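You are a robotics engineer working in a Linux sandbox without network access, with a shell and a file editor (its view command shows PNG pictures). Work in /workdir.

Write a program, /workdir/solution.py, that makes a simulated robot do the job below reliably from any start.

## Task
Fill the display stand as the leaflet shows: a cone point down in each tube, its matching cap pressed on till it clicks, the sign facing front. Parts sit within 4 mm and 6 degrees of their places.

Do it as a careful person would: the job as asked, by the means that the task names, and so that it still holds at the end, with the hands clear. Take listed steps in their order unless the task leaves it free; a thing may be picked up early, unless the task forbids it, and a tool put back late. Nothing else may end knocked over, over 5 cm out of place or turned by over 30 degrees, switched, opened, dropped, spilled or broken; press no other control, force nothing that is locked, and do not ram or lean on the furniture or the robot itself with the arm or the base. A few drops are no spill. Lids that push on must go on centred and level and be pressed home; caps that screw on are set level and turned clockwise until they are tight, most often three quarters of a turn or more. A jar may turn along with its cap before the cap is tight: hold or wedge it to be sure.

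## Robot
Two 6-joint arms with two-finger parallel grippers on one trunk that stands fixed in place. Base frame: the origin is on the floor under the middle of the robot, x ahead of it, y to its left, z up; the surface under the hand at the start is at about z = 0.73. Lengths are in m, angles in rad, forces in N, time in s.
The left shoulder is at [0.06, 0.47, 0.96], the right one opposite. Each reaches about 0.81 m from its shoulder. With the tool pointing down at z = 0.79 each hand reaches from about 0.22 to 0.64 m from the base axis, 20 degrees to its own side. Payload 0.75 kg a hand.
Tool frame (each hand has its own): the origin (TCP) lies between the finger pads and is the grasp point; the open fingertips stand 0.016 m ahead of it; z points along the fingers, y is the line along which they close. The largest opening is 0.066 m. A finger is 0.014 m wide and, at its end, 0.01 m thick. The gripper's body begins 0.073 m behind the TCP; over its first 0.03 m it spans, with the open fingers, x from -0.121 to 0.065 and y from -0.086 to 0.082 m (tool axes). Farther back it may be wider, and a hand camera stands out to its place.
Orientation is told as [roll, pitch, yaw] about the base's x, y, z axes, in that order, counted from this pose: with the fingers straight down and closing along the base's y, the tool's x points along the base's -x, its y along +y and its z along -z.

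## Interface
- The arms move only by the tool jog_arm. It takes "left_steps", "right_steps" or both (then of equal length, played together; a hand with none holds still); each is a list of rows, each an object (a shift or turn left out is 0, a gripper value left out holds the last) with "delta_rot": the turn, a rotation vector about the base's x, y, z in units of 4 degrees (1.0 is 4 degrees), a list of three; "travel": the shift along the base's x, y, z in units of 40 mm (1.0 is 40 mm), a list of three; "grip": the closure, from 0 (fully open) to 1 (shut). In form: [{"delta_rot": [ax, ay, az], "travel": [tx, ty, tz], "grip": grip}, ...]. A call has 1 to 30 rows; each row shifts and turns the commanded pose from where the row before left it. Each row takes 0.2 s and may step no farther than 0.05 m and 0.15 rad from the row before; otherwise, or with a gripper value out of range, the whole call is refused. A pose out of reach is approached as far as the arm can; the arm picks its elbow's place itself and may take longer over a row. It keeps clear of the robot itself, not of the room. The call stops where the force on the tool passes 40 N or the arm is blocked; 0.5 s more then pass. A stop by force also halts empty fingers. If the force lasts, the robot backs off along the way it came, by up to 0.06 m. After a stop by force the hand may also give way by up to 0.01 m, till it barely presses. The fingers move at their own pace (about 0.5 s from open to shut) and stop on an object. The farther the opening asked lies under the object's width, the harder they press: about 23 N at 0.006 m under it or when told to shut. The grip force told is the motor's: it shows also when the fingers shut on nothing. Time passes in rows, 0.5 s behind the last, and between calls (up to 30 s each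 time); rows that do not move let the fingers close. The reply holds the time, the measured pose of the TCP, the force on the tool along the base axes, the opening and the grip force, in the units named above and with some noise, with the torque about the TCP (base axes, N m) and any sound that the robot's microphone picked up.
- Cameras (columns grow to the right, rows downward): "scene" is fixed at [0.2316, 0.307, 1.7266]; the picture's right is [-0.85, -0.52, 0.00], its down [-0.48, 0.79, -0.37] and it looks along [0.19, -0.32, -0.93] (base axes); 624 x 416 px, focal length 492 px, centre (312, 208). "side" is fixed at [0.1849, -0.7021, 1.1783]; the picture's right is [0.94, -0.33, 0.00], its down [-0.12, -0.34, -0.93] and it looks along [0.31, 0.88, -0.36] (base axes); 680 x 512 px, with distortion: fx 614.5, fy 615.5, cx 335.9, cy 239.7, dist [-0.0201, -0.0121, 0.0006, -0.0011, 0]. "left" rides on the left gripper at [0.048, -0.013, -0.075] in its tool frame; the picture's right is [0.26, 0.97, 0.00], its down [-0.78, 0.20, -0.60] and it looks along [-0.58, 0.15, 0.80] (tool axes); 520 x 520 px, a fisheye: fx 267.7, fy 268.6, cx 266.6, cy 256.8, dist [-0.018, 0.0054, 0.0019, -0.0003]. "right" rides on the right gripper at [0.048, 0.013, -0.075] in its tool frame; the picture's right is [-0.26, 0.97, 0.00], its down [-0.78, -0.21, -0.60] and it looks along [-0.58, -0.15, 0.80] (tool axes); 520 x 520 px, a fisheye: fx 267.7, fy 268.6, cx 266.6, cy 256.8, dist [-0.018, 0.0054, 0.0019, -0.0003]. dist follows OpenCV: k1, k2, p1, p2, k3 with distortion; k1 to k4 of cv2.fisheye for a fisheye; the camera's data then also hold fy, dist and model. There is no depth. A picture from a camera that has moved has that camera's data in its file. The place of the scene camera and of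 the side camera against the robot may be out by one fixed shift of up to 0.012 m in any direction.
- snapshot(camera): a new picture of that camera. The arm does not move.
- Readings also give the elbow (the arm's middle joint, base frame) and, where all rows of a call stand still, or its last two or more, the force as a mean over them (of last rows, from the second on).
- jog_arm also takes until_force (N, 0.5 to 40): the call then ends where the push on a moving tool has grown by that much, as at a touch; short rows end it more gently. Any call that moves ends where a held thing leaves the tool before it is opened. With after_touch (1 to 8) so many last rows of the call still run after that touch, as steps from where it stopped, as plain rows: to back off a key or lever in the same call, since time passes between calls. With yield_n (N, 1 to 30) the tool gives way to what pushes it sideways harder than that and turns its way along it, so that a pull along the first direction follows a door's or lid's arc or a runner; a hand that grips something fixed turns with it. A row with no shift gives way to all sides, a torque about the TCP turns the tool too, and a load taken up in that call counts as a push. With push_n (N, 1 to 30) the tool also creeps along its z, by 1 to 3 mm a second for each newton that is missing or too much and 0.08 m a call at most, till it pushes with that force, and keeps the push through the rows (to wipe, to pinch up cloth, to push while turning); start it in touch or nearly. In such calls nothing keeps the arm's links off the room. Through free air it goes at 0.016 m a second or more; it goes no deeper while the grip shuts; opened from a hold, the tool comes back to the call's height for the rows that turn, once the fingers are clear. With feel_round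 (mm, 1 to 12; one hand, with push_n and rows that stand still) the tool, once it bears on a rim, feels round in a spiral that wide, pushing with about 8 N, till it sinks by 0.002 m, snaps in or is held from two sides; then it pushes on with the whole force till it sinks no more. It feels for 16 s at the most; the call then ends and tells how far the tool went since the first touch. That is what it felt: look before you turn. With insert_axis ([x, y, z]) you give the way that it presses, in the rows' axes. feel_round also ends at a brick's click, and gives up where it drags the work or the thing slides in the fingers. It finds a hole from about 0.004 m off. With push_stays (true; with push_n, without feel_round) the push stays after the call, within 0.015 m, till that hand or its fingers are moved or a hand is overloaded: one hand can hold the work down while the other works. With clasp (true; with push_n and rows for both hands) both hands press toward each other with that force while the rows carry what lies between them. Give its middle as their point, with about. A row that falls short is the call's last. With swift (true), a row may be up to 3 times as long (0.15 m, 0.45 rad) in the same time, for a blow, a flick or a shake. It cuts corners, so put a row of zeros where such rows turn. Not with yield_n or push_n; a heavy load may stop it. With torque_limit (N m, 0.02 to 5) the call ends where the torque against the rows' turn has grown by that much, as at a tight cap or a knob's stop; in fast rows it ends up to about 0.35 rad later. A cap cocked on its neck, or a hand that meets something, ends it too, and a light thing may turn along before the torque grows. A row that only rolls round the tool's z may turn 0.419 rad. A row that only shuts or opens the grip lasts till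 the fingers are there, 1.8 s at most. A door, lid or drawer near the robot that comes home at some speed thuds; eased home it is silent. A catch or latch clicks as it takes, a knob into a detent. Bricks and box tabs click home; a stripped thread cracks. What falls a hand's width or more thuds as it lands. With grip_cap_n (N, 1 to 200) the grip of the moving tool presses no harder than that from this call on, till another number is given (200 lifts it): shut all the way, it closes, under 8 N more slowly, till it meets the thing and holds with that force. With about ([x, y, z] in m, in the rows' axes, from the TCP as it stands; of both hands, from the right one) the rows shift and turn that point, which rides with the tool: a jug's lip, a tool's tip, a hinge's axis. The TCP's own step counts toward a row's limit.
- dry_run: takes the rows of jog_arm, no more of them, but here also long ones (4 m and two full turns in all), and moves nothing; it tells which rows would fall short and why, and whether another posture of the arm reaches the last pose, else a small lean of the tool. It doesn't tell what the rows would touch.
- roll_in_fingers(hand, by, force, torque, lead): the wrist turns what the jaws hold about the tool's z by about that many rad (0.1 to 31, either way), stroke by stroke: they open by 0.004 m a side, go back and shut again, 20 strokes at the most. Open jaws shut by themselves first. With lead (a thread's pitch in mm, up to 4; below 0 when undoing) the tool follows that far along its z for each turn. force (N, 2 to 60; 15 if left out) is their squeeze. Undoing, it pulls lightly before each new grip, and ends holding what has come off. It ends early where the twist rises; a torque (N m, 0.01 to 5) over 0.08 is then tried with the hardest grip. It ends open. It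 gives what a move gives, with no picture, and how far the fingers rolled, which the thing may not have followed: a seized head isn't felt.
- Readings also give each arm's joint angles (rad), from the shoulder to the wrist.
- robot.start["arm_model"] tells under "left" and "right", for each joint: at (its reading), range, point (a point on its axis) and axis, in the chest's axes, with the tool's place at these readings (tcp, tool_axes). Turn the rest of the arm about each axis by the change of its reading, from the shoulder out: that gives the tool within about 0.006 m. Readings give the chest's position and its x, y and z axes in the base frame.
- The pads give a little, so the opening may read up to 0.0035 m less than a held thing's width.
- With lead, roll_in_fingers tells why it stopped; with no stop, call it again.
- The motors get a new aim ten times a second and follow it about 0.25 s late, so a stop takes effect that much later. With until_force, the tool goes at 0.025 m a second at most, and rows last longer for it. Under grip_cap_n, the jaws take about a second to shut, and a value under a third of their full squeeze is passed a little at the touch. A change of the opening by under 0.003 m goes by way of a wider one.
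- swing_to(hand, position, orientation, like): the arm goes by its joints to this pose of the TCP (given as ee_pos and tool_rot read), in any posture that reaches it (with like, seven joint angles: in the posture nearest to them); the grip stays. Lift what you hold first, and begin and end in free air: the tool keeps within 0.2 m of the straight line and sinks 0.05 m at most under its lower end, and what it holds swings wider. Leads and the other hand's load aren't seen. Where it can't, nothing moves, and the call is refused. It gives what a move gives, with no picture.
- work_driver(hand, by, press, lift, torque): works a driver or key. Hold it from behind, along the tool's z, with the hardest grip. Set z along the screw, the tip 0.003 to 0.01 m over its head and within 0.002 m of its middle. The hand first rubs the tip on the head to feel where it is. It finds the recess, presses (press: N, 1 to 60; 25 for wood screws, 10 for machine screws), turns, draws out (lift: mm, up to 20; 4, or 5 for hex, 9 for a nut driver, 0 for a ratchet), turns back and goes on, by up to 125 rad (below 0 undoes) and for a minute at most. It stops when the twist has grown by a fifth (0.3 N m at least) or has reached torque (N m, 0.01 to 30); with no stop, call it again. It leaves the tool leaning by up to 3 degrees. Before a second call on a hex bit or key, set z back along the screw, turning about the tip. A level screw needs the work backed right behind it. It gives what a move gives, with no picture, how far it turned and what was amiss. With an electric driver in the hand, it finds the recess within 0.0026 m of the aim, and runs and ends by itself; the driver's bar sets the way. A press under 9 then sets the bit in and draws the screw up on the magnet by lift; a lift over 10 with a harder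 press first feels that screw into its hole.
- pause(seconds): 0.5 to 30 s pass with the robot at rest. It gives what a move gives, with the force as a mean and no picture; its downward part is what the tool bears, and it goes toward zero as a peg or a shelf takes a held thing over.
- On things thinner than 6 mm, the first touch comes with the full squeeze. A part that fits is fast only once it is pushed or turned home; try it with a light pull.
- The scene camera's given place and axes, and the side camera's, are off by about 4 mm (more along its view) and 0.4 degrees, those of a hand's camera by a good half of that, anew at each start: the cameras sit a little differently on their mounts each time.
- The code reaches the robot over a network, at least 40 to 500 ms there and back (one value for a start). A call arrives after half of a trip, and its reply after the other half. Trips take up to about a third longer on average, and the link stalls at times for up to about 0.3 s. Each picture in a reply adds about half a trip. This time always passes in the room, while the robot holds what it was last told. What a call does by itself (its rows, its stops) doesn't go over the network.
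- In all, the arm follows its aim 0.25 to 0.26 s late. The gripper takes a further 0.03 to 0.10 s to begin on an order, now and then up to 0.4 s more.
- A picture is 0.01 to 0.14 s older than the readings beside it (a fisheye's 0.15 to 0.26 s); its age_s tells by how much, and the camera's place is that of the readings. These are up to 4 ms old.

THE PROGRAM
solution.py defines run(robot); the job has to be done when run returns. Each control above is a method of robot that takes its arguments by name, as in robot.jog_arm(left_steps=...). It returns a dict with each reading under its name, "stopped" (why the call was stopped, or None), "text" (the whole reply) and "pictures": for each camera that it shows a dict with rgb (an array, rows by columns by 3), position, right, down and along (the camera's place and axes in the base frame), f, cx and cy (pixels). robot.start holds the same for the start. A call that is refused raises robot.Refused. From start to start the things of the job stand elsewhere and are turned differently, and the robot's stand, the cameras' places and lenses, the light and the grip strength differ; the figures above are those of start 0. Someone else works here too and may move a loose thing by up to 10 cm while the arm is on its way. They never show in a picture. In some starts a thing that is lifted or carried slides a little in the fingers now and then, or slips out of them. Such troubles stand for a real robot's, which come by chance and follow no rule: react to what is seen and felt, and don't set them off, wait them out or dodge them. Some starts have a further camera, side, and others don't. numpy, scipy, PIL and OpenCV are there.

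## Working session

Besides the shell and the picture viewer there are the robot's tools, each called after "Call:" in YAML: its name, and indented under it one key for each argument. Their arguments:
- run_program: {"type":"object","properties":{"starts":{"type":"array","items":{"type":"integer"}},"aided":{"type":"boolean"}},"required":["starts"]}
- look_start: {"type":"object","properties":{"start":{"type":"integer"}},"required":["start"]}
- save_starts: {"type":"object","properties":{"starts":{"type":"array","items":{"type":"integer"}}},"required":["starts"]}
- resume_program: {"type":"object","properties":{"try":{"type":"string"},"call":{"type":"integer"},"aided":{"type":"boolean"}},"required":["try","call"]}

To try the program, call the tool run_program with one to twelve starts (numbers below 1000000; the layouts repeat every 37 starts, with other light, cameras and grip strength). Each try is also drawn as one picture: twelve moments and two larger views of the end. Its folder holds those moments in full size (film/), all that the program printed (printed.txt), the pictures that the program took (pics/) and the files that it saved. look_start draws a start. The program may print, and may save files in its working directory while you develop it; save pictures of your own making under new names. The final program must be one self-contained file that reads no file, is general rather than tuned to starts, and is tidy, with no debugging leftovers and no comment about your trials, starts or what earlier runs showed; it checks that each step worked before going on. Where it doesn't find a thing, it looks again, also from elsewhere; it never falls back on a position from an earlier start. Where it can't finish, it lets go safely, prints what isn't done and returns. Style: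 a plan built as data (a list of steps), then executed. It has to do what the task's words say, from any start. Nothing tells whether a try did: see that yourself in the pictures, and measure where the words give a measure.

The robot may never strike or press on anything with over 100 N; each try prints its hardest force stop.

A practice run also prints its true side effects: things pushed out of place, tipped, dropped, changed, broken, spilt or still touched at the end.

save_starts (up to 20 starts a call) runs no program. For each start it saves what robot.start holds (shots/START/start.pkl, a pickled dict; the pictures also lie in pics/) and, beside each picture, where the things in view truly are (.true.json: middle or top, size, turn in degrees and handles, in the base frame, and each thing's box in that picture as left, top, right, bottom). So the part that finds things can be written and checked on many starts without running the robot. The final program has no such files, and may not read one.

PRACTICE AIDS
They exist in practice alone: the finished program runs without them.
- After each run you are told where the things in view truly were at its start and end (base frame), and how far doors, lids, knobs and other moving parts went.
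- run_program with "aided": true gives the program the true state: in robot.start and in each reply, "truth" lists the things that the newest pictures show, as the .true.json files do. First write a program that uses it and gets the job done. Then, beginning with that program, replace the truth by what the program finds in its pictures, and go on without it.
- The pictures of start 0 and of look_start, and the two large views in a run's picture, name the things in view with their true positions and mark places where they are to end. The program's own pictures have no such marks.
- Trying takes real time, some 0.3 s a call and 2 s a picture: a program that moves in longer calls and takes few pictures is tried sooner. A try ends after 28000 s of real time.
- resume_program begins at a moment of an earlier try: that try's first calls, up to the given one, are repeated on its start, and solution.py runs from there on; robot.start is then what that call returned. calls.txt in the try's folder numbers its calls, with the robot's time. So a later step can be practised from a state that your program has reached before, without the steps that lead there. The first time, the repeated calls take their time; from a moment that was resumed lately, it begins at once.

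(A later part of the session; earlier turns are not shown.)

```bash
cd /workdir && cat src/i_cell.py src/g_arm.py
```

```text
from h_plan import *  # DEV

# ------------------------------------------------- getting about and looking

PARK = {side: pose(TOOL_DOWN, [0.25, -0.47 * SIDE[side], 1.03]) for side in SIDE}
LOOKOUTS = [(0.42, 0.15), (0.45, -0.15), (0.3, 0.3), (0.26, 0.1), (0.58, 0.25), (0.3, -0.25), (0.6, -0.1), (0.3, -0.05)]
NUDGED = np.array([0.0007, 0.0007, 0, 0, 0, 0.008])
SHOVED = np.array([0.005, 0.005, 0, 0, 0, 0.05])


def rest(part, base, place):
    """Note a part in a seat, with the play that it has there."""
    if part.shape is CONE and base.shape is TUBE:
        part.put(base, place, [0.001, 0.001, 0.0005, 0.03, 0.03, 0], pivot=CONE.height * UP)
    else:
        lean = 0.004 if part.shape is TUBE else 0.012
        part.put(base, place, [0.0004, 0.0004, 0.0005, lean, lean, 0])


class Cell:
    """The robot and the things on its table."""

    def __init__(self, robot):
        self.robot = robot
        self.world = world = World()
        self.arms = {side: Arm(robot, world, side) for side in SIDE}
        self.cameras = {name: world.allot([0.008] * 3 + [0.005] * 3)
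                        for name in ("scene", "side") if name in robot.start["pictures"]}
        self.stand, self.leaflet = Body(world, "stand", STAND), Body(world, "leaflet", LEAFLET)
        self.cone_rack, self.tube_rack = Body(world, "cone rack", CONE_RACK), Body(world, "tube rack", TUBE_RACK)
        self.holder = Body(world, "sign holder", SIGN_HOLDER)
        self.blocks = [self.stand, self.cone_rack, self.tube_rack, self.holder]
        self.parts = [Body(world, colour + " cap", CAP, colour) for colour in COLOURS * 2]
        for rack, name, shape in ((self.tube_rack, "tube", TUBE), (self.cone_rack, "cone", CONE), (self.holder, "sign", SIGN)):
            for seat in rack.shape.seats:
                self.parts.append(Body(world, name, shape))
                rest(self.parts[-1], rack, pose(None, seat))
        self.sign, self.colours = self.parts[-1], None

    def other(self, arm):
        return next(other for other in self.arms.values() if other is not arm)

    def held(self, arm):
        return next((part for part in self.parts if part.parent is arm.hand), None)

    def hulls(self, arm):
        part = self.held(arm)
        return loaded(part.shape, part.local_pose()) if part else hand_solid(round(arm.hand.opening, 3))

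    def rise(self, arm, first_step=FAST):
        room, T = Room(self.world), arm.hand.pose()
        high = room.raised(T, self.hulls(arm))
        if high[2, 3] > T[2, 3] + 0.06:
            arm.move(room.over(T, 0.03), high, step=[first_step, FAST])
        elif high[2, 3] > T[2, 3] + 0.003:
            arm.move(high)

    def cross(self, arm, goal, opening=None):
        """Rise, and cross over everything to a tool pose."""
        other = self.other(arm)
        self.rise(arm)
        room = Room(self.world, more=wire(other.hand.pose(), self.hulls(other)))
        arm.follow(plan_route(room, arm, goal, self.hulls(arm)), opening=opening)

    def park(self, arm):
        if extent(gap(PARK[arm.side], arm.hand.pose())) > 0.06:
            self.cross(arm, PARK[arm.side])

    def park_both(self):
        for arm in sorted(self.arms.values(), key=lambda arm: SIDE[arm.side] * arm.hand.pose()[1, 3]):
            self.park(arm)

    def travel(self, arm, goal, opening=None):
        """Cross to a tool pose once the other arm has made way."""
        self.park(self.other(arm))
        self.cross(arm, goal, opening)

    def check(self, view, body, least, samples=20):
        """Narrow a body's place by a view. False where it isn't there, None where too little of it is in view."""
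        sighting = self.world.sight(view, body)
        trace("sight", name=body.name, sighting=sighting, slot=body.slot)  # DEV
        if len(sighting.hits) < samples:
            return None
        if sighting.contour_share < least or sighting.surprise > 5:
            return False
        self.world.accept(sighting)
        return True

    def observe(self, arm, focus=None):
        """Take a picture with a hand's camera and correct it by the blocks nearby; the focus has to be in its place."""
        view = arm.look()
        eye = view.camera()[:3, 3]
        for block in sorted(self.blocks, key=lambda b: b is not focus):
            if not block.known or (block is not focus and np.linalg.norm(block.foot - eye) > 0.3):
                continue
            if self.check(view, block, 0.62, samples=40) is False and block is focus:
                self.doubt(view, block)
        return view

    def doubt(self, view, block):
        """A block's outline fits badly: it has been shoved a little, or its edges are faint, or it has gone."""
        sure = self.world.P.copy()
        self.world.loosen(block.slot, SHOVED)
        self.world.loosen(view.hand.stray, 4 * view.hand.stray_doubt)
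        if not self.check(view, block, 0.7):
            self.world.P = sure
            if not self.check(view, block, 0.42):
                self.refind(view, block)

    def refind(self, view, body):
        """Seek a body near the place that it has gone from."""
        area = around((body.foot + body.top) / 2, 0.13)
        body.miss()
        find(view, body, area)
        raise Trouble(f"the {body.name} is not where it was")

    def view_of(self, arm, point, far, turn=0.0, tilt=0.0, focus=None, subject=None):
        """A picture of a point from about this far; None where the arm can't get one."""
        T = plan_view(Room(self.world), arm.hand, point, far, turn, tilt, subject)
        if T is None:
            return None
        self.travel(arm, T, opening=None if self.held(arm) else FULL_OPENING)
        return self.observe(arm, focus)

    def arms_near(self, part):
        return sorted(self.arms.values(), key=lambda arm: np.linalg.norm(arm.hand.pose()[:3, 3] - part.top))

    def close_views(self, part, focus, tilt):
        """Pictures of a part from several sides, by the hand that is nearer to it first."""
        for arm, turn in itertools.product(self.arms_near(part), (0.0, 0.7, -0.7)):
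            view = self.view_of(arm, part.top, 0.1, turn, tilt, focus, subject=part)
            if view:
                yield view

    def nearer_arm(self, point):
        return self.arms["left" if point[1] > 0 else "right"]

    def views(self):
        """Pictures of the table: from the fixed cameras with the arms parked, then from the hands' lookouts."""
        self.park_both()
        for name, slot in self.cameras.items():
            view = View(self.world, Picture(self.robot.snapshot(camera=name)["pictures"][name]), slot)
            trace("room", view=view)  # DEV
            for block in self.blocks:
                if block.known:
                    self.check(view, block, 0.7)
            yield view
        for spot in LOOKOUTS:
            view = self.view_of(self.nearer_arm(spot), np.r_[spot, TABLE], 0.28)
            if view:
                yield view

    def seek(self, bodies, enough=all):
        """Look about till all (or any) of these bodies are known."""
        views = self.views()
        while not enough(body.known for body in bodies):
            view = next(views, None)
            if view is None:
                raise Trouble("not found: " + ", ".join(body.name for body in bodies if not body.known))
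            for body in bodies:
                if body.shape is CONE and not body.known:
                    find(view, body, self.world.table + [[-0.08], [0.08]], body.not_at)
                elif not body.known:
                    find(view, body, WORK_AREA, body.not_at if view.is_fixed else ())

    def seek_at_home(self, part):
        """A part that has slipped out just as it was lifted stands in its rack again."""
        rest(part, *part.home)
        view = next(self.close_views(part, part.parent, tilt=0.5), None)
        if not (view and self.check(view, part, 0.7)):
            part.lose()

    def survey(self):
        """Find everything on the table and read the leaflet's plan of the stand."""
        needed = self.blocks[:3] + [self.leaflet, self.holder]
        for view in self.views():
            for body in needed + [part for part in self.parts if part.shape is CAP]:
                if not body.known:
                    find(view, body)
            if self.leaflet.known and not self.colours:
                spots = LEAFLET.dots[:, None] + 0.003 * ALL_WAYS
                colours = [colour_at(view, apply(self.leaflet.pose(), P)) for P in spots]
                self.colours = colours if all(colours.count(colour) == 2 for colour in COLOURS) else None
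            if self.colours and all(body.known for body in needed):
                return self.world.note_table()
        raise Trouble("not found: " + (", ".join(body.name for body in needed if not body.known) or "the leaflet's plan"))

    def calibrate(self, side):
        """Learn how far an arm's readings are out, from views of the stand."""
        arm, seen = self.arms[side], 0
        for far, turn, tilt in ((0.2, 0, 0.1), (0.15, 0.5, 0.3), (0.13, -0.4, 0.5), (0.2, 0.3, 0.0), (0.16, -0.2, 0.2)):
            view = self.view_of(arm, self.stand.top, far, turn, tilt, focus=self.stand)
            if view and seen == 0:
                self.world.accept(self.world.sight_fingers(view))
            seen += view is not None
            if seen == 3:
                return
        raise Trouble(f"the {side} hand can't get a view of the stand")

    def sort_cones(self):
        """Tell the colours of the cones in their rack."""
        cones, rack = [part for part in self.parts if part.shape is CONE], self.cone_rack
        for turn, tilt in ((0, 0.3), (0.6, 0.4), (-0.6, 0.4)):
            view = self.view_of(self.nearer_arm(rack.foot), rack.top + 0.04 * UP, 0.15, turn, tilt, focus=rack)
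            for cone in cones if view else ():
                self.check(view, cone, 0.6)
                cone.colour = cone_colour(view, cone) or cone.colour
            if all(sum(cone.colour == colour for cone in cones) == 2 for colour in COLOURS):
                return
        raise Trouble("the cones' colours can't be told")

    def read_sign(self):
        """Turn the sign's own axes so that its printed face is the front (-y)."""
        sign, prints = self.sign, {}
        arm = self.nearer_arm(sign.foot)
        toward = sign.foot - SHOULDER[arm.side]
        turn = wrap(2 * (yaw_of(sign.pose()) + np.pi / 2 - np.arctan2(toward[1], toward[0]))) / 2
        for more, tilt in ((0, 0.6), (-np.pi * np.sign(turn), 0.0)):
            view = self.view_of(arm, sign.top, 0.1, turn + more, tilt, focus=self.holder)
            if view and self.check(view, sign, 0.55):
                side = np.sign(apply(inv(sign.pose()), view.camera()[:3, 3])[1])
                prints[side] = print_share(view, sign, side)
                trace("note", text=f"print {side} {prints[side]:.3f}")  # DEV
                if prints[side] > 0.05:
                    break
        if not prints:
            raise Trouble("the sign's faces can't be seen")
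        if prints.get(1, 0.02) > prints.get(-1, 0.02):
            rest(sign, sign.parent, spun(sign.local_pose(), np.pi))
from f_find import *  # DEV

# ------------------------------------------------------------------ moving
#
# A joint stays put till its aim leaves a band of friction, and then trails the aim by the band's edge.
# The aims are given with that lag added; the lag is learnt from where the joints come to rest.

RESTING_LAG = np.array([0.0, -0.024, -0.006, 0.0, 0.0, 0.0])
COMMAND_DOUBT = np.array([0.003, 0.003, 0.005, 0.006, 0.01, 0.006])
STIFFNESS = np.array([100.0, 250.0, 225.0, 15.0, 37.0, 10.0])
ROW_SHIFT, ROW_TURN = 0.048, 0.145
FAST, SLOW, CREEP = 0.03, 0.008, 0.003


def extent(way):
    """The length of a shift and turn, the turn counted at the end of a lever."""
    return max(np.linalg.norm(way[:3]), 0.2 * np.linalg.norm(way[3:]), 1e-6)


def eased(length, step):
    """The shares of a way after each row, slowing toward its end."""
    shares, left = [], length
    while left > 0:
        left = left - min(step, left / 2) if left > min(step, CREEP) else 0.0
        shares.append(1 - left / length)
    return np.array(shares)


class Arm:
    def __init__(self, robot, world, side):
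        self.robot, self.world, self.side, self.hand = robot, world, side, world.hands[side]
        self.sounds, self.has_touched = "", False
        self.take(robot.start)
        self.command = forward(side, self.hand.q + RESTING_LAG)
        self.way = np.zeros(6)
        self.trim = np.zeros(12)
        self.trim_cov = np.diag(np.r_[COMMAND_DOUBT, [0.002] * 6, [0.001] * 6] ** 2)

    def take(self, reply):
        """Keep the readings of a reply."""
        side = self.side
        angles = joints_from_reading(side, reply[side + "_joint angles"])
        R = Rotation.from_euler("xyz", reply[side + "_tool_rot"]).as_matrix() @ TOOL_DOWN
        self.read_pose(pose(R, reply[side + "_ee_pos"]), angles)
        self.hand.opening = reply[side + "_grip_width"]
        self.squeeze = reply[side + "_gripper_force"]  # DEV
        self.sounds += str(reply.get("heard") or "")
        self.reply = reply

    @property
    def clicked(self):
        """Whether a cap has been heard to snap on, and not to pop off since."""
        return self.sounds.rfind("snap") > self.sounds.rfind("pop")

    def read_pose(self, T, near):
        q = inverse(self.side, T, near)
        self.hand.read(q if q is not None and np.abs(q - near).max() < 0.05 else near)

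    def look(self):
        picture = Picture(self.robot.snapshot(camera=self.side)["pictures"][self.side])
        self.read_pose(picture.T @ inv(CAMERA_MOUNT[self.side]), self.hand.q)
        self.hand.wander()
        trace("look", arm=self, picture=picture)  # DEV
        return HandView(self.hand, picture)

    def lag(self, q, way):
        torque = weight_torques(self.side, q)
        middle = [0, -0.0076 - 0.0024 * torque[1], -0.006, -0.01 * torque[3], -0.005 * torque[4], 0]
        half = [0.0026, 0.0102 + 0.0012 * torque[1], 0.005, 0.003, 0.004, 0.004]
        return middle + self.trim[:6] + way * (half + self.trim[6:])

    def learn(self, distance):
        """Narrow the commanded pose and the lags from where the joints have come to rest."""
        q = self.hand.q
        aims = inverse(self.side, self.command, q)
        if aims is None:
            return
        self.trim_cov[6:12, 6:12] += np.eye(6) * 0.001 ** 2 * min(distance / 0.1, 2.0)
        H = np.hstack([-np.linalg.pinv(jacobian(self.side, q), 1e-2), np.eye(6), np.diag(self.way)])
        miss = aims - q - self.lag(q, self.way)
        noise = np.where(np.abs(self.way) > 0.99, [0.001, 0.0015, 0.002, 0.003, 0.003, 0.003], 0.03)
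        gain = np.linalg.solve(H @ self.trim_cov @ H.T + np.diag(noise ** 2), H @ self.trim_cov).T
        change = gain @ miss
        self.trim_cov -= gain @ H @ self.trim_cov
        self.command, self.trim = nudged(self.command, change[:6]), self.trim + change[6:]

    def play(self, commands, grip=None, **options):
        """Send commanded poses as rows."""
        rows = []
        for T in commands:
            way = gap(self.command, T)
            n = int(max(np.linalg.norm(way[:3]) / ROW_SHIFT, np.linalg.norm(way[3:]) / ROW_TURN)) + 1
            row = {"travel": (way[:3] / n / 0.04).tolist(), "delta_rot": (np.degrees(way[3:]) / n / 4).tolist()}
            rows += [row if grip is None else {**row, "grip": float(np.clip(grip, 0, 1))}] * n
            self.command = T
        for k in range(0, len(rows), 30):
            try:
                self.take(self.robot.jog_arm(**{self.side + "_steps": rows[k:k + 30]}, **options))
            except self.robot.Refused as refusal:
                self.forget_command()
                raise Trouble(f"a move was refused: {refusal}") from refusal
            trace("jog", arm=self, rows=rows[k:k + 30], options=options)  # DEV
            if self.reply["stopped"]:
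                self.forget_command()
                raise Trouble("the arm was stopped: " + self.reply["stopped"])

    def forget_command(self):
        self.way = np.zeros(6)
        self.command = forward(self.side, self.hand.q + self.lag(self.hand.q, self.way))
        self.trim_cov[:6, :6] += np.diag((3 * COMMAND_DOUBT) ** 2)

    def straight_path(self, goals, steps):
        """Joint readings, a row apart, along straight lines through true tool poses."""
        path = [self.hand.q]
        for goal, step in zip(goals, np.broadcast_to(steps, len(goals))):
            end = self.hand.joints_for(goal, path[-1])
            if end is None:
                raise Trouble("a pose is out of reach")
            start = forward(self.side, path[-1])
            way = gap(start, forward(self.side, end))
            for share in eased(extent(way), step):
                path.append(inverse(self.side, nudged(start, way * share), path[-1]))
                if path[-1] is None:
                    raise Trouble("the way leads out of reach")

    def arched_path(self, goal, arch):
        """Joint readings, a row apart, that go evenly to a true tool pose while the shoulder rises and falls."""
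        start, end = self.hand.q, self.hand.joints_for(goal)
        if end is None:
            raise Trouble("a pose is out of reach")
        t = np.linspace(0, np.pi, 30)
        path = start + np.outer(1 - np.cos(t), end - start) / 2
        path[:, 1] -= arch * np.sin(t)
        path[:, 4] = np.minimum(path[:, 4] + arch * np.sin(t) * np.cos(path[:, 3]).clip(0), JOINT_HIGH[4] - 0.05)
        poses = [forward(self.side, q) for q in path]
        along = np.cumsum([0] + [extent(gap(A, B)) for A, B in zip(poses, poses[1:])])
        marks = along[-1] * np.r_[0, eased(along[-1], FAST)]
        return np.column_stack([np.interp(marks, along, angles) for angles in path.T])

    def follow(self, path, opening=None, touching=False):
        """Take the joints along a path. With touching, the tool may be held short of its end."""
        commands = []
        for before, q in zip(path, path[1:]):
            way = np.clip(0.9 * self.way + (q - before) / 0.001, -1, 1)
            if np.abs(way - self.way).max() > 1.2:
                commands.append(forward(self.side, before + self.lag(before, way)))
            commands.append(forward(self.side, q + self.lag(q, way)))
            self.way = way
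        self.play(commands, None if opening is None else 1 - opening / FULL_OPENING)
        miss = gap(forward(self.side, path[-1]), forward(self.side, self.hand.q))
        trace("move", arm=self, miss=miss, touching=touching)  # DEV
        if touching:
            self.has_touched = True
            return
        if extent(miss) > 0.02:
            self.forget_command()
            self.world.note_stop(forward(self.side, path[-1]))
            raise Trouble("the arm fell short")
        self.learn(np.linalg.norm(np.diff(path, axis=0), axis=1).sum() / 2)

    def move(self, *goals, step=FAST, **how):
        """Go straight through true tool poses; step is the length of a row, one for all or one for each."""
        self.follow(self.straight_path(goals, step), **how)

    def settle(self, goal, tolerance):
        """Come to rest this near to a true tool pose, as far as friction allows."""
        for _ in range(3):
            if extent(gap(goal, self.hand.pose())) < tolerance:
                return
            self.move(goal, step=CREEP)

    def give(self, point):
        """How far a point that rides with the tool goes aside for each length that a load lifts it."""
        J = jacobian(self.side, self.hand.q)
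        J = J[:3] + np.cross(J[3:].T, point - self.hand.pose()[:3, 3]).T
        way = J @ (J[2] / STIFFNESS)
        return way * [1, 1, 0] / max(way[2], np.linalg.norm(way[:2]))

    def press(self, T, point, forces):
        """Bear down on a point with these forces, a row each, aiming the joints so that the tool keeps the pose T."""
        q = self.hand.joints_for(T, self.hand.q)
        J = jacobian(self.side, q)
        torque = J.T @ np.r_[-UP, np.cross(point - T[:3, 3], -UP)]
        self.way = np.clip(np.linalg.lstsq(J, np.r_[-UP, 0, 0, 0], rcond=1e-2)[0] / 0.5, -1, 1)
        self.play([forward(self.side, q + self.lag(q, self.way) + force * torque / STIFFNESS) for force in forces])

    def jaws(self, opening, force=None):
        options = {} if force is None else {"grip_cap_n": force}
        self.play([self.command], 1 - opening / FULL_OPENING, **options)
```

```bash
cd /workdir && cat src/j_job.py
```

```text
from i_cell import *  # DEV

# ---------------------------------------------------------- handling parts

HOLE_DEPTH, SLOT_DEPTH, SLOT_WIDTH, SIGN_THICKNESS = 0.0278, 0.01, 0.0042, 0.003
CONE_IN_TUBE, CAP_ON_TUBE = pose(None, 0.004 * UP), pose(None, 0.108 * UP)
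SIGN_IN_STAND = pose(None, [0, -0.049, 0.006])
CONE_PLACES = [(20 * more, pose(None, (0.036 + more) * UP)) for more in (0, 0.012, 0.024, 0.036)]
SIGN_PLACES = [(cost, SIGN_IN_STAND @ pose(rot([lean, 0, 0]), 0.037 * UP) @ pose(None, -0.033 * UP))
               for cost, lean in ((0, 0.0), (0.2, 0.1), (0.5, 0.2), (1.0, 0.3), (2.0, 0.4), (4.0, 0.5))]

PROBES = {TUBE: [(2.4, 0), (3.7, 0), (1.1, 0), (3.1, 1.3), (3.1, -1.3), (1.7, 1.3), (1.7, -1.3), (4.8, 0), (0, 0)],
          CONE: [(0, 0), (2, 0), (-2, 0), (0, 2), (0, -2)],
          CAP: [(1.1, 0), (2.2, 0), (1.1, 1.2), (1.1, -1.2), (-0.3, 0), (0, 1.2), (0, -1.2), (3.3, 0)],
          SIGN: [(1.2, 0), (2.2, 0), (1.2, 1.8), (1.2, -1.8), (0, 0), (1.2, 3.6), (1.2, -3.6)]}


def lean_of(T):
    return rotvec(T[:3, :3])[0]


def targets(base, places):
    return [(cost, base.pose() @ place) for cost, place in places]


@dataclass
class Carry:
    """A held part and the place, in another body's axes, that it is on its way to."""
    arm: Arm
    part: Body
    base: Body
    place: np.ndarray

    def aim(self, up=0.0, aside=0.0):
        """The tool pose that has the part this high over its place."""
        return shifted(self.base.pose() @ self.place @ inv(self.part.local_pose()), up * UP + aside)

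    def slant(self):
        """How far the line of sight from the place to the camera goes aside for each length that it rises."""
        way = (self.aim() @ self.arm.hand.lens())[:3, 3] - (self.base.pose() @ self.place)[:3, 3]
        return way * [1, 1, 0] / max(way[2], np.linalg.norm(way[:2]) / 0.7)

    def probes(self):
        """Where to try a part at a mouth. A load pushes the hand aside, so it begins on the side that leads it in."""
        give = -self.slant() if self.part.shape is TUBE else self.arm.give(self.part.foot)
        if self.part.shape is SIGN:
            across_slot = self.base.pose()[:3, 1]
            give = (give @ across_slot) * across_slot
        back = -unit(give)
        return [0.001 * (a * back + b * np.cross(UP, back)) for a, b in PROBES[self.part.shape]]

    def offset(self):
        return self.part.foot - (self.base.pose() @ self.place)[:3, 3]

    def height(self):
        return self.offset()[2]


class Job(Cell):
    def __init__(self, robot):
        super().__init__(robot)
        self.placed = {}

    def fetch(self, shape, colour, base, places):
        """Get a loose part of this kind into a hand that can bring it to one of some (cost, place) pairs on a base."""
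        loose = [p for p in self.parts if p.shape is shape and p.colour == colour and p not in self.placed.values()]
        self.seek([b for b in self.blocks if b is self.stand or any(part.parent is b for part in self.parts)])
        for part in loose:
            if part.home and not part.known:
                self.seek_at_home(part)
        if shape in (TUBE, SIGN) and not any(part.known for part in loose):
            raise Trouble(f"the {loose[0].name} has fallen and can't be taken up again")
        self.seek(loose, any)
        loose = [p for p in loose if isinstance(p.parent, Hand)] or [p for p in loose if p.known]
        cost, part, route = np.inf, None, None
        for plan in (plan_carry, plan_staging if shape is CAP else plan_relay):
            for candidate in loose if cost > 4 else ():
                found = plan(Room(self.world, (candidate,)), candidate, targets(base, places), cost)
                if found[0] < cost:
                    (cost, route), part = found, candidate
        if part is None:
            for candidate in loose:
                if candidate.parent is None:
                    candidate.miss()
            raise Trouble(f"no {loose[0].name} can be brought to its place")
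        trace("note", text=f"fetch {part.name} cost {cost:.2f} " + " > ".join(f"{h.side} tilt {np.degrees(np.arccos(-G[2, 2])):.0f} at {(apply(G, PINCH) * 1000).round()}" if h else f"table {G[:2, 3].round(2)}" for h, G in route))  # DEV
        for hand, G in route:
            if hand is None:
                self.set_down(part, [(0, G)])
            elif not isinstance(part.parent, Hand):
                self.take(self.arms[hand.side], part, G)
            elif part.parent is not hand:
                self.hand_over(self.arms[hand.side], part, G)
        return part

    def free_caps(self):
        """Move aside the caps that would be hard to get at once the tubes stand in the stand."""
        tubes = apply(self.stand.pose(), np.concatenate([seat + 1.05 * TUBE.skin for seat in STAND.seats]))
        rods = [part for part in self.parts if part.shape in (TUBE, CONE)]
        for cap in [part for part in self.parts if part.shape is CAP and part.known]:
            later = Room(self.world, [cap] + rods, more=tubes)
            cost_later = taking_cost(later, CAP, cap.pose()) if cap.parent is None else np.inf
            if cost_later > 2.5:
                spots = [(taking_cost(later, CAP, spot), spot) for _, spot in Room(self.world).free_spots()[:12]]
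                cost, route = plan_carry(Room(self.world, (cap,)), cap, spots)
                trace("note", text=f"free cap at {cap.foot.round(3)}: later {cost_later:.1f} now {cost:.1f}")  # DEV
                if cost < cost_later and cap.parent is None:
                    (hand, G), = route
                    self.take(self.arms[hand.side], cap, G)
                if cap.parent is not None:
                    self.set_down(cap, spots)

    def take(self, arm, part, G):
        """Pick a part up by the grasp G, after looking at it from above."""
        grip, rack, room = GRIPS[part.shape], part.parent, Room(self.world)
        self.travel(arm, room.raised(part.pose() @ G, hand_solid(grip.to_take)), opening=grip.to_take)
        self.spot(arm, part)
        if arm.hand.pose()[2, 3] > (part.pose() @ G)[2, 3] + 0.06:
            arm.move(room.over(part.pose() @ G, 0.03))
            self.spot(arm, part)
        T = part.pose() @ G
        arm.move(room.over(T, 0.022), T, step=[FAST, SLOW])
        arm.settle(T, 0.0015)
        if rack:
            part.home = rack, part.local
            self.world.loosen(rack.slot, NUDGED)
        self.shut_on(arm, part, G)
        self.rise(arm, first_step=SLOW)
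        self.feel(part)

    def spot(self, arm, part):
        """Make sure of the place of a part that is to be taken."""
        view = self.observe(arm, part.parent)
        if self.check(view, part, 0.55) is False and part.parent is None:
            self.refind(view, part)

    def shut_on(self, arm, part, G):
        """Shut the jaws on a part: they centre it and set it square to them."""
        arm.jaws(0, GRIPS[part.shape].force)
        arm.has_touched = False
        if not -0.004 < arm.hand.opening - part.shape.width(G) < 0.002:
            arm.jaws(GRIPS[part.shape].to_take)
            if not isinstance(part.parent, Hand):
                part.lose()
            raise Trouble(f"the jaws have missed the {part.name}")
        pinch = apply(inv(arm.hand.pose()) @ part.pose() @ G, PINCH)
        hold(arm.hand, part, shifted(inv(squared(part.shape, G)), (pinch - PINCH) * [1, 0, 1]), PINCHED)

    def feel(self, part):
        """The jaws' opening must still be the part's width."""
        if part.parent.opening < max(part.shape.width(inv(part.local_pose())) - 0.005, 0.001):
            part.lose()
            raise Trouble(f"the {part.name} has slipped out of the hand")

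    def watch(self, part, focus=None):
        """Feel and see how a held part lies in the fingers; returns the view."""
        self.feel(part)
        arm = self.arms[part.parent.side]
        view = self.observe(arm, focus)
        track(view, part, knocked=arm.has_touched)
        arm.has_touched = False
        return view

    def hand_over(self, taker, part, G):
        """Pass a held part to the other hand, in the air between the arms."""
        giver, grip = self.other(taker), GRIPS[part.shape]
        self.watch(part)
        _, T, G = plan_meeting(part.shape, giver.hand, inv(part.local_pose()), taker.hand, G, margin=0.0)
        if G is None:
            raise Trouble("the hands can't meet")
        self.travel(giver, T @ inv(part.local_pose()))
        self.watch(part)
        self.cross(taker, approach(taker.hand, part.pose() @ G)[0], opening=FULL_OPENING)
        leaver = taker
        try:
            for stage in (1, 2):
                track(taker.look(), part)
                taker.move(approach(taker.hand, part.pose() @ G)[stage], step=SLOW, opening=grip.to_take)
            self.shut_on(taker, part, G)
            leaver = giver
        finally:
            leaver.jaws(grip.to_take)
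            leaver.move(backed(leaver.hand.pose(), 0.07), step=2 * SLOW)
        self.park(giver)

    def set_down(self, part, spots):
        """Set a held part down on the best of some (cost, pose) spots of the table."""
        arm, room = self.arms[part.parent.side], Room(self.world)
        _, index, spin = plan_placing(room, arm.hand, part.shape, inv(part.local_pose()), spots, margin=0.0)
        if index is None:
            raise Trouble(f"there is no room to set the {part.name} down")
        place = spun(spots[index][1], spin)
        self.travel(arm, room.raised(place @ inv(part.local_pose()), self.hulls(arm)))
        self.watch(part)
        T = place @ inv(part.local_pose())
        arm.move(shifted(T, 0.012 * UP), shifted(T, -0.002 * UP), step=[FAST, CREEP], touching=True)
        arm.jaws(GRIPS[part.shape].to_let_go)
        part.put(None, place, [0.003, 0.003, 0, 0, 0, 0])
        arm.move(shifted(arm.hand.pose(), 0.035 * UP), step=SLOW)

    def bring(self, part, base, places):
        """Carry a held part over the best of some (cost, place) pairs on a base, as it now lies in the fingers."""
        arm = self.arms[part.parent.side]
        for _ in range(3):
            room, local = Room(self.world), part.local_pose()
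            _, index, spin = plan_placing(room, arm.hand, part.shape, inv(local), targets(base, places), margin=0.0)
            if index is None:
                break
            carry = Carry(arm, part, base, spun(places[index][1], spin))
            self.travel(arm, room.raised(carry.aim(), self.hulls(arm)))
            self.line_up(carry)
            if extent(gap(inv(local), inv(part.local_pose())) * [1, 1, 1, 0.2, 0.2, 0.2]) < 0.004:
                return carry
        raise Trouble(f"the {part.name} has slid in the fingers")

    def line_up(self, carry):
        """Measure the held part and what it goes into."""
        view = self.watch(carry.part, carry.base.parent or carry.base)
        if carry.base.parent:
            self.check(view, carry.base, 0.6)

    def enter(self, carry, mouth, inside, slant=0.0):
        """Lower a part past a mouth, which lies this high over its place; try beside it where it catches on the rim."""
        for aside in carry.probes():
            def over(height):
                return carry.aim(mouth + height, aside + height * slant)
            carry.arm.move(over(0.026), over(0.012), step=[FAST, SLOW])
            self.line_up(carry)
            carry.arm.move(over(0.004), over(max(inside - mouth, -0.01) / 3), carry.aim(inside, aside / 2),
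                           step=CREEP, touching=True)
            trace("note", text=f"{carry.part.name} entered {(carry.offset() * 1000).round(1)} mouth {mouth * 1000:.1f} inside {inside * 1000:.1f} aside {(aside * 1000).round(1)} slant {np.round(slant, 2)}")  # DEV
            self.feel(carry.part)
            if carry.height() < max((mouth + inside) / 2, 0.003):
                return
        raise Trouble(f"the {carry.part.name} catches on the rim")

    def sink(self, carry, mouth):
        """Lower a rod, by sight along the line of sight, into a hole whose mouth lies this high over its place."""
        is_cone = carry.part.shape is CONE
        self.enter(carry, mouth, mouth - (0.015 if is_cone else 0.011), slant=carry.slant())
        if is_cone:
            self.line_up(carry)
            trace("note", text=f"seen {(carry.offset() * 1000).round(1)}")  # DEV
            if np.linalg.norm(carry.offset()[:2]) > 0.0065 or carry.height() > mouth - 0.005:
                raise Trouble(f"the {carry.part.name} has missed its tube")
        carry.arm.move(carry.aim(), step=1.5 * SLOW, touching=True)
        trace("note", text=f"down {(carry.offset() * 1000).round(1)}")  # DEV
        if carry.height() > (0.006 if is_cone else 0.01):
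            raise Trouble(f"the {carry.part.name} sticks on its way down")

    def let_go(self, carry, seat, place):
        """Open the jaws, draw back and note the part in its place."""
        arm, part = carry.arm, carry.part
        arm.jaws(GRIPS[part.shape].to_let_go)
        rest(part, carry.base, place)
        self.placed[part.shape, seat] = part
        self.world.loosen(self.stand.slot, NUDGED)
        arm.move(shifted(arm.hand.pose(), 0.035 * UP), step=SLOW)

    def set_tube(self, seat):
        places = [(0, pose(None, STAND.seats[seat]))]
        carry = self.bring(self.fetch(TUBE, None, self.stand, places), self.stand, places)
        self.sink(carry, HOLE_DEPTH)
        self.let_go(carry, seat, places[0][1])

    def set_cone(self, seat):
        tube = self.placed[TUBE, seat]
        carry = self.bring(self.fetch(CONE, self.colours[seat], tube, CONE_PLACES), tube, CONE_PLACES)
        self.sink(carry, TUBE.height - carry.place[2, 3])
        self.let_go(carry, seat, CONE_IN_TUBE)

    def set_cap(self, seat):
        tube, places = self.placed[TUBE, seat], [(0, CAP_ON_TUBE)]
        carry = self.bring(self.fetch(CAP, self.colours[seat], tube, places), tube, places)
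        arm, force = carry.arm, 0
        arm.sounds = ""
        self.enter(carry, TUBE.height - CAP_ON_TUBE[2, 3], 0.002)
        while not arm.clicked and force < 25 and carry.height() > -0.006:
            arm.press(carry.aim(), tube.top, force + np.array([1.5, 3.5, 5]))
            force += 5
            trace("note", text=f"press {force}: {(gap(carry.aim(), arm.hand.pose()) * 1000).round(1)} {arm.sounds}")  # DEV
        arm.press(arm.hand.pose(), tube.top, [force / 2, 0, -2])
        if not arm.clicked:
            raise Trouble("the cap has not clicked")
        self.let_go(carry, seat, CAP_ON_TUBE)

    def set_sign(self, seat):
        """The hand leans forward, away from the tubes: the sign's foot goes into the slot aslant, and is then set upright."""
        upright = self.bring(self.fetch(SIGN, None, self.stand, SIGN_PLACES), self.stand, SIGN_PLACES)
        arm, lean = upright.arm, lean_of(upright.place)
        wedged = SLOT_DEPTH - 0.0015 - (SLOT_WIDTH - SIGN_THICKNESS * np.cos(lean)) / np.tan(max(lean, 0.15))
        aslant = SIGN_IN_STAND @ pose(rot([lean, 0, 0]), [0, 0.001 * lean, wedged])
        self.enter(Carry(arm, self.sign, self.stand, aslant), SLOT_DEPTH - wedged, 0.0)
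        T = upright.aim()
        rest(self.sign, self.stand, SIGN_IN_STAND)
        self.placed[SIGN, seat] = self.sign
        self.erect_sign(arm, T, lean)

    def erect_sign(self, arm, T, lean):
        """Cage the sign's top edge between the fingertips, bring it over the slot by the tool pose T, and let go."""
        arm.jaws(SIGN_THICKNESS + 0.002 + 0.011 * np.tan(lean))
        arm.move(T, step=CREEP / 2)
        arm.jaws(GRIPS[SIGN].to_let_go)
        self.world.loosen(self.stand.slot, NUDGED)
        arm.move(shifted(arm.hand.pose(), 0.03 * UP), step=CREEP)

    def straighten_sign(self, error):
        """Come down astride a sign that lies askew in its slot, and set it right."""
        room = Room(self.world, (self.sign,))
        ends = plan_ends(room, SIGN, targets(self.stand, SIGN_PLACES))
        if not ends:
            raise Trouble("no hand can reach the sign")
        _, hand, G, index = ends[0]
        arm, place = self.arms[hand.side], SIGN_PLACES[index][1]

        def tool(*shift):
            return self.stand.pose() @ shifted(place @ G, np.add(shift, 0.002 * UP))

        astride = -0.03 * error[3]
        self.travel(arm, room.raised(tool(0, astride, 0), self.hulls(arm)), opening=GRIPS[SIGN].to_let_go + 0.003)
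        self.observe(arm, self.stand)
        arm.move(tool(0, astride, 0.025))
        self.observe(arm, self.stand)
        arm.move(tool(0, astride, 0), step=CREEP, touching=True)
        if abs(error[4]) > 0.06:
            arm.jaws(0, force=3)
            arm.move(tool((0.002 + abs(error[0])) * np.sign(error[4]), 0, 0), step=CREEP / 2, touching=True)
        self.erect_sign(arm, tool(0, 0, 0), lean_of(place))

    def measure_sign(self):
        """How far the sign lies from its place, or None: it may lean in the slot, or rest on one of its ends."""
        for view in self.close_views(self.sign, self.stand, tilt=0.1):
            fits = []
            for lean, slope in itertools.product((0, 0.15, -0.15), (0, 0.11, -0.11)):
                local = SIGN_IN_STAND @ pose(rot([lean, slope, 0]), [-0.02 * slope, 0.004 * lean, 0.045 * abs(slope)])
                self.sign.put(self.stand, local, [0.001 + 0.02 * abs(slope), 0.0004, 0.0005, 0.04, 0.01, 0.005])
                sighting = self.world.sight(view, self.sign)
                fits.append((sighting.score - 0.5 * sighting.surprise ** 2 - 30 * abs(slope), local, sighting))
            _, self.sign.local, sighting = max(fits, key=first)
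            trace("sight", name="sign in slot", sighting=sighting, slot=self.sign.slot)  # DEV
            if len(sighting.hits) >= 60 and sighting.share > 0.6:
                self.world.accept(sighting)
                return gap(SIGN_IN_STAND, self.sign.local_pose())
        return None

    def sign_stands(self):
        for _ in range(4):
            error = self.measure_sign()
            trace("note", text=f"sign error {None if error is None else (error * 1000).round(1)}")  # DEV
            if error is None or np.abs(error[3:5]).max() < 0.06:
                return error is not None
            self.straighten_sign(error)
        raise Trouble("the sign won't stand upright")

    def shows(self, view, part):
        """Whether a view shows a part in its place. An empty tube looks white too, so a white cone needs a sharp outline."""
        if part.shape is not CONE:
            return self.check(view, part, 0.55)
        is_sharp = self.check(view, part, 0.72)
        return cone_colour(view, part) == part.colour and (is_sharp or part.colour != "white")

    def is_seen(self, part):
        """Whether a part shows on the stand, from where the nearer hand is or else from other sides."""
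        here = self.observe(self.arms_near(part)[0], self.stand)
        return any(self.shows(view, part) for view in itertools.chain([here], self.close_views(part, self.stand, tilt=0.5)))

    def install(self, shape, seat):
        """Bring a part of this kind to a seat of the stand, and see that it is there."""
        if (shape, seat) not in self.placed:
            {TUBE: self.set_tube, CONE: self.set_cone, CAP: self.set_cap, SIGN: self.set_sign}[shape](seat)
        self.seek([self.stand])
        part = self.placed[shape, seat]
        if not (self.sign_stands() if shape is SIGN else self.is_seen(part)):
            self.placed.pop((shape, seat)).lose()
            raise Trouble(f"the {part.name} is not in its place")

    def seat_order(self, side):
        """The lower tier before the upper, each from the far end, so that the hand passes over the least."""
        far = np.linalg.norm(apply(self.stand.pose(), STAND.seats) - SHOULDER[side], axis=1)
        return sorted(range(len(far)), key=lambda seat: (STAND.seats[seat, 2], -far[seat]))

    def recover(self):
        for arm in self.arms.values():
            with contextlib.suppress(Trouble):
                self.rise(arm)

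    def put_back(self):
        """Return the parts that are still held to the racks that they came from."""
        for part in filter(None, map(self.held, self.arms.values())):
            if part.home:
                rack, place = part.home
                carry = self.bring(part, rack, [(0, place)])
                self.sink(carry, rack.shape.height - place[2, 3])
                carry.arm.jaws(GRIPS[part.shape].to_let_go)
                rest(part, rack, place)

    def empty_hands(self):
        for part in filter(None, map(self.held, self.arms.values())):
            self.set_down(part, Room(self.world).free_spots())


# ---------------------------------------------------------------- the plan

ATTEMPTS = 5


@dataclass
class Step:
    label: str
    action: object
    args: tuple = ()


def opening_steps(job):
    return [Step("find the things and read the leaflet", job.survey)] + [
        Step(f"learn the {side} arm's errors", job.calibrate, (side,)) for side in ("right", "left")]


def filling_steps(job):
    colours = job.colours
    return ([Step("clear the caps from round the stand", job.free_caps)]
            + [Step(f"stand a tube in hole {k + 1}", job.install, (TUBE, k)) for k in job.seat_order("left")]
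            + [Step("tell the cones' colours", job.sort_cones)]
            + [Step(f"put a {colours[k]} cone in tube {k + 1}", job.install, (CONE, k)) for k in job.seat_order("right")]
            + [Step(f"press a {colours[k]} cap on tube {k + 1}", job.install, (CAP, k)) for k in job.seat_order("left")]
            + [Step("tell the sign's front", job.read_sign), Step("stand the sign in its slot", job.install, (SIGN, 0))])


def closing_steps(job):
    return [Step("put held parts back in their racks", job.put_back),
            Step("set down what is still held", job.empty_hands),
            Step("take the hands clear", job.park_both)]


def attempt(job, step):
    """Try a step till it has worked; False where it never does."""
    trace("note", text="== " + step.label)  # DEV
    for _ in range(ATTEMPTS):
        try:
            step.action(*step.args)
            return True
        except (Trouble, np.linalg.LinAlgError) as trouble:
            print(f"{step.label}: {trouble}")
            trace("note", text=f"TROUBLE {trouble}")  # DEV
            job.recover()
    return False


def execute(job, steps):
    """Take steps in their order, up to one that can't be done; returns those that are left."""
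    return list(itertools.dropwhile(lambda step: attempt(job, step), steps))


def run(robot):
    job = Job(robot)
    left = execute(job, opening_steps(job))
    left = left + [Step("fill the stand", None)] if left else execute(job, filling_steps(job))
    left += [step for step in closing_steps(job) if not attempt(job, step)]
    print("not done: " + "; ".join(step.label for step in left) if left else "done")
```

```bash
cd /workdir && cat t95.py; echo ------; cat t96.py; echo -----; grep -n "ALL_WAYS" src/*.py; echo; cat src/c_edges.py
```

```text
import sys,os
from exp import *
import tracer,pickle
from j_job import *
D=pickle.load(open('fing.pkl','rb'))
def share(side,k,mount):
    p=k['pic']; p.rgb=cv2.imdecode(k['png'],1)
    lens=nudged(CAMERA_MOUNT[side],mount)
    o=moved(inv(lens),finger_outline(lens[:3,3],k['opening']))
    px,n,*pr=edge_profiles(p,o,2.5,0.1); f,s=edge_candidates(*pr); p.rgb=None
    return float((((np.abs(f)<1.3)*s).max(1)>0.3).mean())
if __name__=='__main__':
  for (run,side),L in D.items():
    m=L[1]['mount']
    print(run,side,(m*1000).round(1),' '.join('%.2f'%share(side,k,m) for k in L if k['opening']>.06),'|',' '.join('%.2f'%share(side,k,m) for k in L if k['opening']<.06))
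------
import sys,os
from exp import *
import tracer,pickle,e_world
from j_job import *
Lg=[e for e in tracer.read('runs/035_start434') if e['kind']=='look' and e['side']=='right']
for e in Lg[:3]:
    W,V=tracer.view(e); h=V.hand
    W.reset(h.mount,[0.002]*3+[0.003]*3)
    outline=finger_outline(h.lens()[:3,3],h.opening)
    rel=lambda x: inv(h.lens(x))
    cov,gain=W.linearise(rel,h.mount)
    select=lambda y:(lambda z: moved(rel(W.x+gain@z),outline))
    for y in first_guesses(V.picture,select,cov,0.1,count=6):
        f=fit_outline(V.picture,select,y,cov,(5,2.5),0.1,0.7)
        print(((gain@y)[h.mount]*1000).round(1),'->',((gain@f.x)[h.mount]*1000).round(1),f.hits.sum(),'%.1f'%(f.x@np.linalg.solve(cov,f.x))**.5)
    print()
-----
src/h_plan.py:9:ALL_WAYS = unit([way for way in itertools.product((-1, 0, 1), repeat=3) if any(way)])
src/h_plan.py:82:        self.normals = np.r_[np.unique(hull.equations[:, :3].round(2), axis=0), ALL_WAYS]
src/i_cell.py:181:                spots = LEAFLET.dots[:, None] + 0.003 * ALL_WAYS

from b_kin import *  # DEV

# ------------------------------------------------- fitting outlines to pictures
#
# An outline is an array of samples, each three vectors in a body's own axes: a point on an edge,
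# the edge's direction and the way to its brighter side (zero where either side may be brighter).


def samples(points, along, bright=0.0):
    points = np.asarray(points, float)
    return np.stack([points, np.broadcast_to(along, points.shape), np.broadcast_to(bright, points.shape)], 1)


def line(a, b, bright=0.0, step=0.004):
    a, b = np.asarray(a, float), np.asarray(b, float)
    n = max(2, int(np.linalg.norm(b - a) / step))
    return samples(a + np.outer((np.arange(n) + 0.5) / n, b - a), unit(b - a), bright)


def ring(centre, radius, bright=0.0, n=20, start=0.0, sweep=2 * np.pi):
    """A level circle or arc; bright is +1 where the outside is the brighter, -1 where the inside is."""
    a = start + sweep * (np.arange(n) + 0.5) / n
    out = np.column_stack([np.cos(a), np.sin(a), np.zeros(n)])
    return samples(centre + radius * out, np.cross(UP, out), bright * out)


def flanks(eye, foot, top, r_foot, r_top, bright=0.0, step=0.004):
    """The two contour lines of a round rod, as seen from the eye."""
    foot, top = np.asarray(foot, float), np.asarray(top, float)
    axis = unit(top - foot)
    across = (eye - foot) - axis * ((eye - foot) @ axis)
    radius_at_eye = r_foot + (r_top - r_foot) * ((eye - foot) @ axis) / np.linalg.norm(top - foot)
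    cosine = radius_at_eye / max(np.linalg.norm(across), 1e-9)
    if abs(cosine) > 0.9:
        return np.zeros((0, 3, 3))
    outs = [cosine * unit(across) + s * np.sqrt(1 - cosine ** 2) * np.cross(axis, unit(across)) for s in (1, -1)]
    return np.concatenate([line(foot + r_foot * o, top + r_top * o, bright * o, step) for o in outs])


def box_edges(low, high, step=0.004, floor=True):
    """The top, upright and (with floor) bottom edges of a box."""
    corners = [(low[0], low[1]), (high[0], low[1]), (high[0], high[1]), (low[0], high[1])]
    parts = []
    for a, b in zip(corners, corners[1:] + corners[:1]):
        parts += [line((*a, high[2]), (*b, high[2]), step=step), line((*a, low[2]), (*a, high[2]), step=step)]
        if floor:
            parts.append(line((*a, low[2]), (*b, low[2]), step=2 * step))
    return np.concatenate(parts)


def moved(T, outline):
    out = outline @ T[:3, :3].T
    out[:, 0] += T[:3, 3]
    return out


def behind_box(eye, P, low, high, slack=0.0004):
    """Which points the box hides from the eye."""
    d = P - eye
    d = np.where(np.abs(d) < 1e-9, 1e-9, d)
    a, b = (np.asarray(low) + slack - eye) / d, (np.asarray(high) - slack - eye) / d
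    enter, leave = np.minimum(a, b).max(-1), np.maximum(a, b).min(-1)
    return (enter < leave) & (enter < 1) & (leave > 0)


def behind_rod(eye, P, foot, top, radius):
    """Which points a round rod with flat ends hides from the eye."""
    length = np.linalg.norm(top - foot)
    axis = (top - foot) / length
    d, e = P - eye, eye - foot
    dz, ez = d @ axis, e @ axis
    dz = np.where(np.abs(dz) < 1e-9, 1e-9, dz)
    dr, er = d - dz[..., None] * axis, e - ez * axis
    a = np.maximum(np.sum(dr * dr, -1), 1e-12)
    middle = -(dr @ er) / a
    square = middle ** 2 - (er @ er - radius ** 2) / a
    half = np.sqrt(np.maximum(square, 0))
    enter = np.maximum(middle - half, np.minimum(-ez / dz, (length - ez) / dz))
    leave = np.minimum(middle + half, np.maximum(-ez / dz, (length - ez) / dz))
    return (square > 0) & (enter < leave) & (enter < 1) & (leave > 0)


def read_at(image, px):
    """The image's values at pixels, interpolated."""
    flat = np.asarray(px, np.float32).reshape(-1, 2)
    rows = -(-len(flat) // 1024)
    grid = np.zeros((max(rows, 1) * 1024, 2), np.float32)
    grid[:len(flat)] = flat
    values = cv2.remap(image, grid.reshape(-1, 1024, 2), None, cv2.INTER_LINEAR, borderMode=cv2.BORDER_REPLICATE)
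    return values.reshape((-1,) + image.shape[2:])[:len(flat)].reshape(np.shape(px)[:-1] + image.shape[2:])


def in_frame(picture, px, margin=4):
    inside = np.all((px > margin) & (px < np.array([picture.width, picture.height]) - 1 - margin), -1)
    if picture.fisheye:
        inside &= np.linalg.norm(px - picture.centre, axis=-1) < 272 - margin
    return inside


def edge_profiles(picture, outline, reach, faint=0.04):
    """For an outline in the camera's axes: pixels, normals, offsets and how edge-like the picture is at each."""
    px = picture.pixels(outline[:, 0])
    along = unit(picture.pixels(outline[:, 0] + 1e-4 * outline[:, 1]) - px)
    normal = along[:, ::-1] * [1, -1]
    polarity = np.sign(np.sum((picture.pixels(outline[:, 0] + 1e-4 * outline[:, 2]) - px) * normal, 1))
    offsets = np.arange(-reach - 2, reach + 2.01, 0.5)
    grid = (px[:, None, None] + offsets[None, :, None, None] * normal[:, None, None]
            + np.array([-1.3, 0, 1.3])[None, None, :, None] * along[:, None, None])
    values = read_at(picture.rgb.astype(np.float32), grid).mean(2)
    slope = 2 * ndimage.gaussian_filter1d(values, 1.3, axis=1, order=1, mode="nearest")
    steep = np.linalg.norm(slope, axis=2) / np.sqrt(3)
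    steep *= (polarity[:, None] == 0) | (slope.sum(2) * polarity[:, None] > 0)
    level = ndimage.uniform_filter1d(values.mean(2), 9, axis=1) + 25
    contrast = steep / level / faint
    return px, normal, offsets, steep, contrast ** 2 / (1 + contrast ** 2)


def edge_candidates(offsets, steep, strength):
    """The subpixel offset of each profile's peaks, and their strengths (zero off the peaks)."""
    before, at, after = steep[:, :-2], steep[:, 1:-1], steep[:, 2:]
    peak = (at > before) & (at >= after)
    fine = np.clip(0.25 * (before - after) / np.minimum(before - 2 * at + after, -1e-9), -0.3, 0.3)
    weight = strength[:, 1:-1] * peak
    best = np.argsort(-weight, axis=1)[:, :5]
    return np.take_along_axis(offsets[1:-1] + fine, best, 1), np.take_along_axis(weight, best, 1)


@dataclass
class Fit:
    x: np.ndarray
    cov: np.ndarray
    hits: np.ndarray
    outline: np.ndarray

    @property  # DEV
    def share(self):  # DEV
        return float(self.hits.mean()) if len(self.hits) else 0.0  # DEV


def fit_outline(picture, select, x, prior_cov, reaches=(6, 2.5), faint=0.04, sample_noise=1.0):
    """Adjust x, whose prior is zero with this covariance, till an outline lies on the picture's edges.

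    select(x) settles which samples are in view and returns a function from x to them, in the camera's axes.
    """
    prior = np.linalg.inv(prior_cov)
    x, info, hits = np.array(x, float), prior, np.zeros(0)
    for reach in reaches:
        place = select(x)
        outline = place(x)
        if len(outline) < 4:
            return Fit(0 * x, prior_cov, np.zeros(0, bool), outline)
        px, normal, *profiles = edge_profiles(picture, outline, reach, faint)
        found, strength = edge_candidates(*profiles)
        J = np.column_stack([np.sum((picture.pixels(place(x + 1e-5 * e)[:, 0]) - px) * normal, 1) / 1e-5
                             for e in np.eye(len(x))])
        step = np.zeros(len(x))
        for spread in np.geomspace(0.6 * reach, max(0.6, 0.15 * reach), 7):
            weight = strength * np.exp(-0.5 * ((found - (J @ step)[:, None]) / spread) ** 2)
            total = weight.sum(1)
            aim = (weight * found).sum(1) / np.maximum(total, 1e-9)
            trust = total / (total + 0.25) / max(sample_noise, spread) ** 2
            info = prior + (J.T * trust) @ J
            step = np.linalg.solve(info, (J.T * trust) @ aim - prior @ x)
        hits = ((np.abs(found - (J @ step)[:, None]) < 1.0) * strength).max(1) > 0.3
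        x = x + step
    return Fit(x, np.linalg.inv(info), hits, place(x))
```

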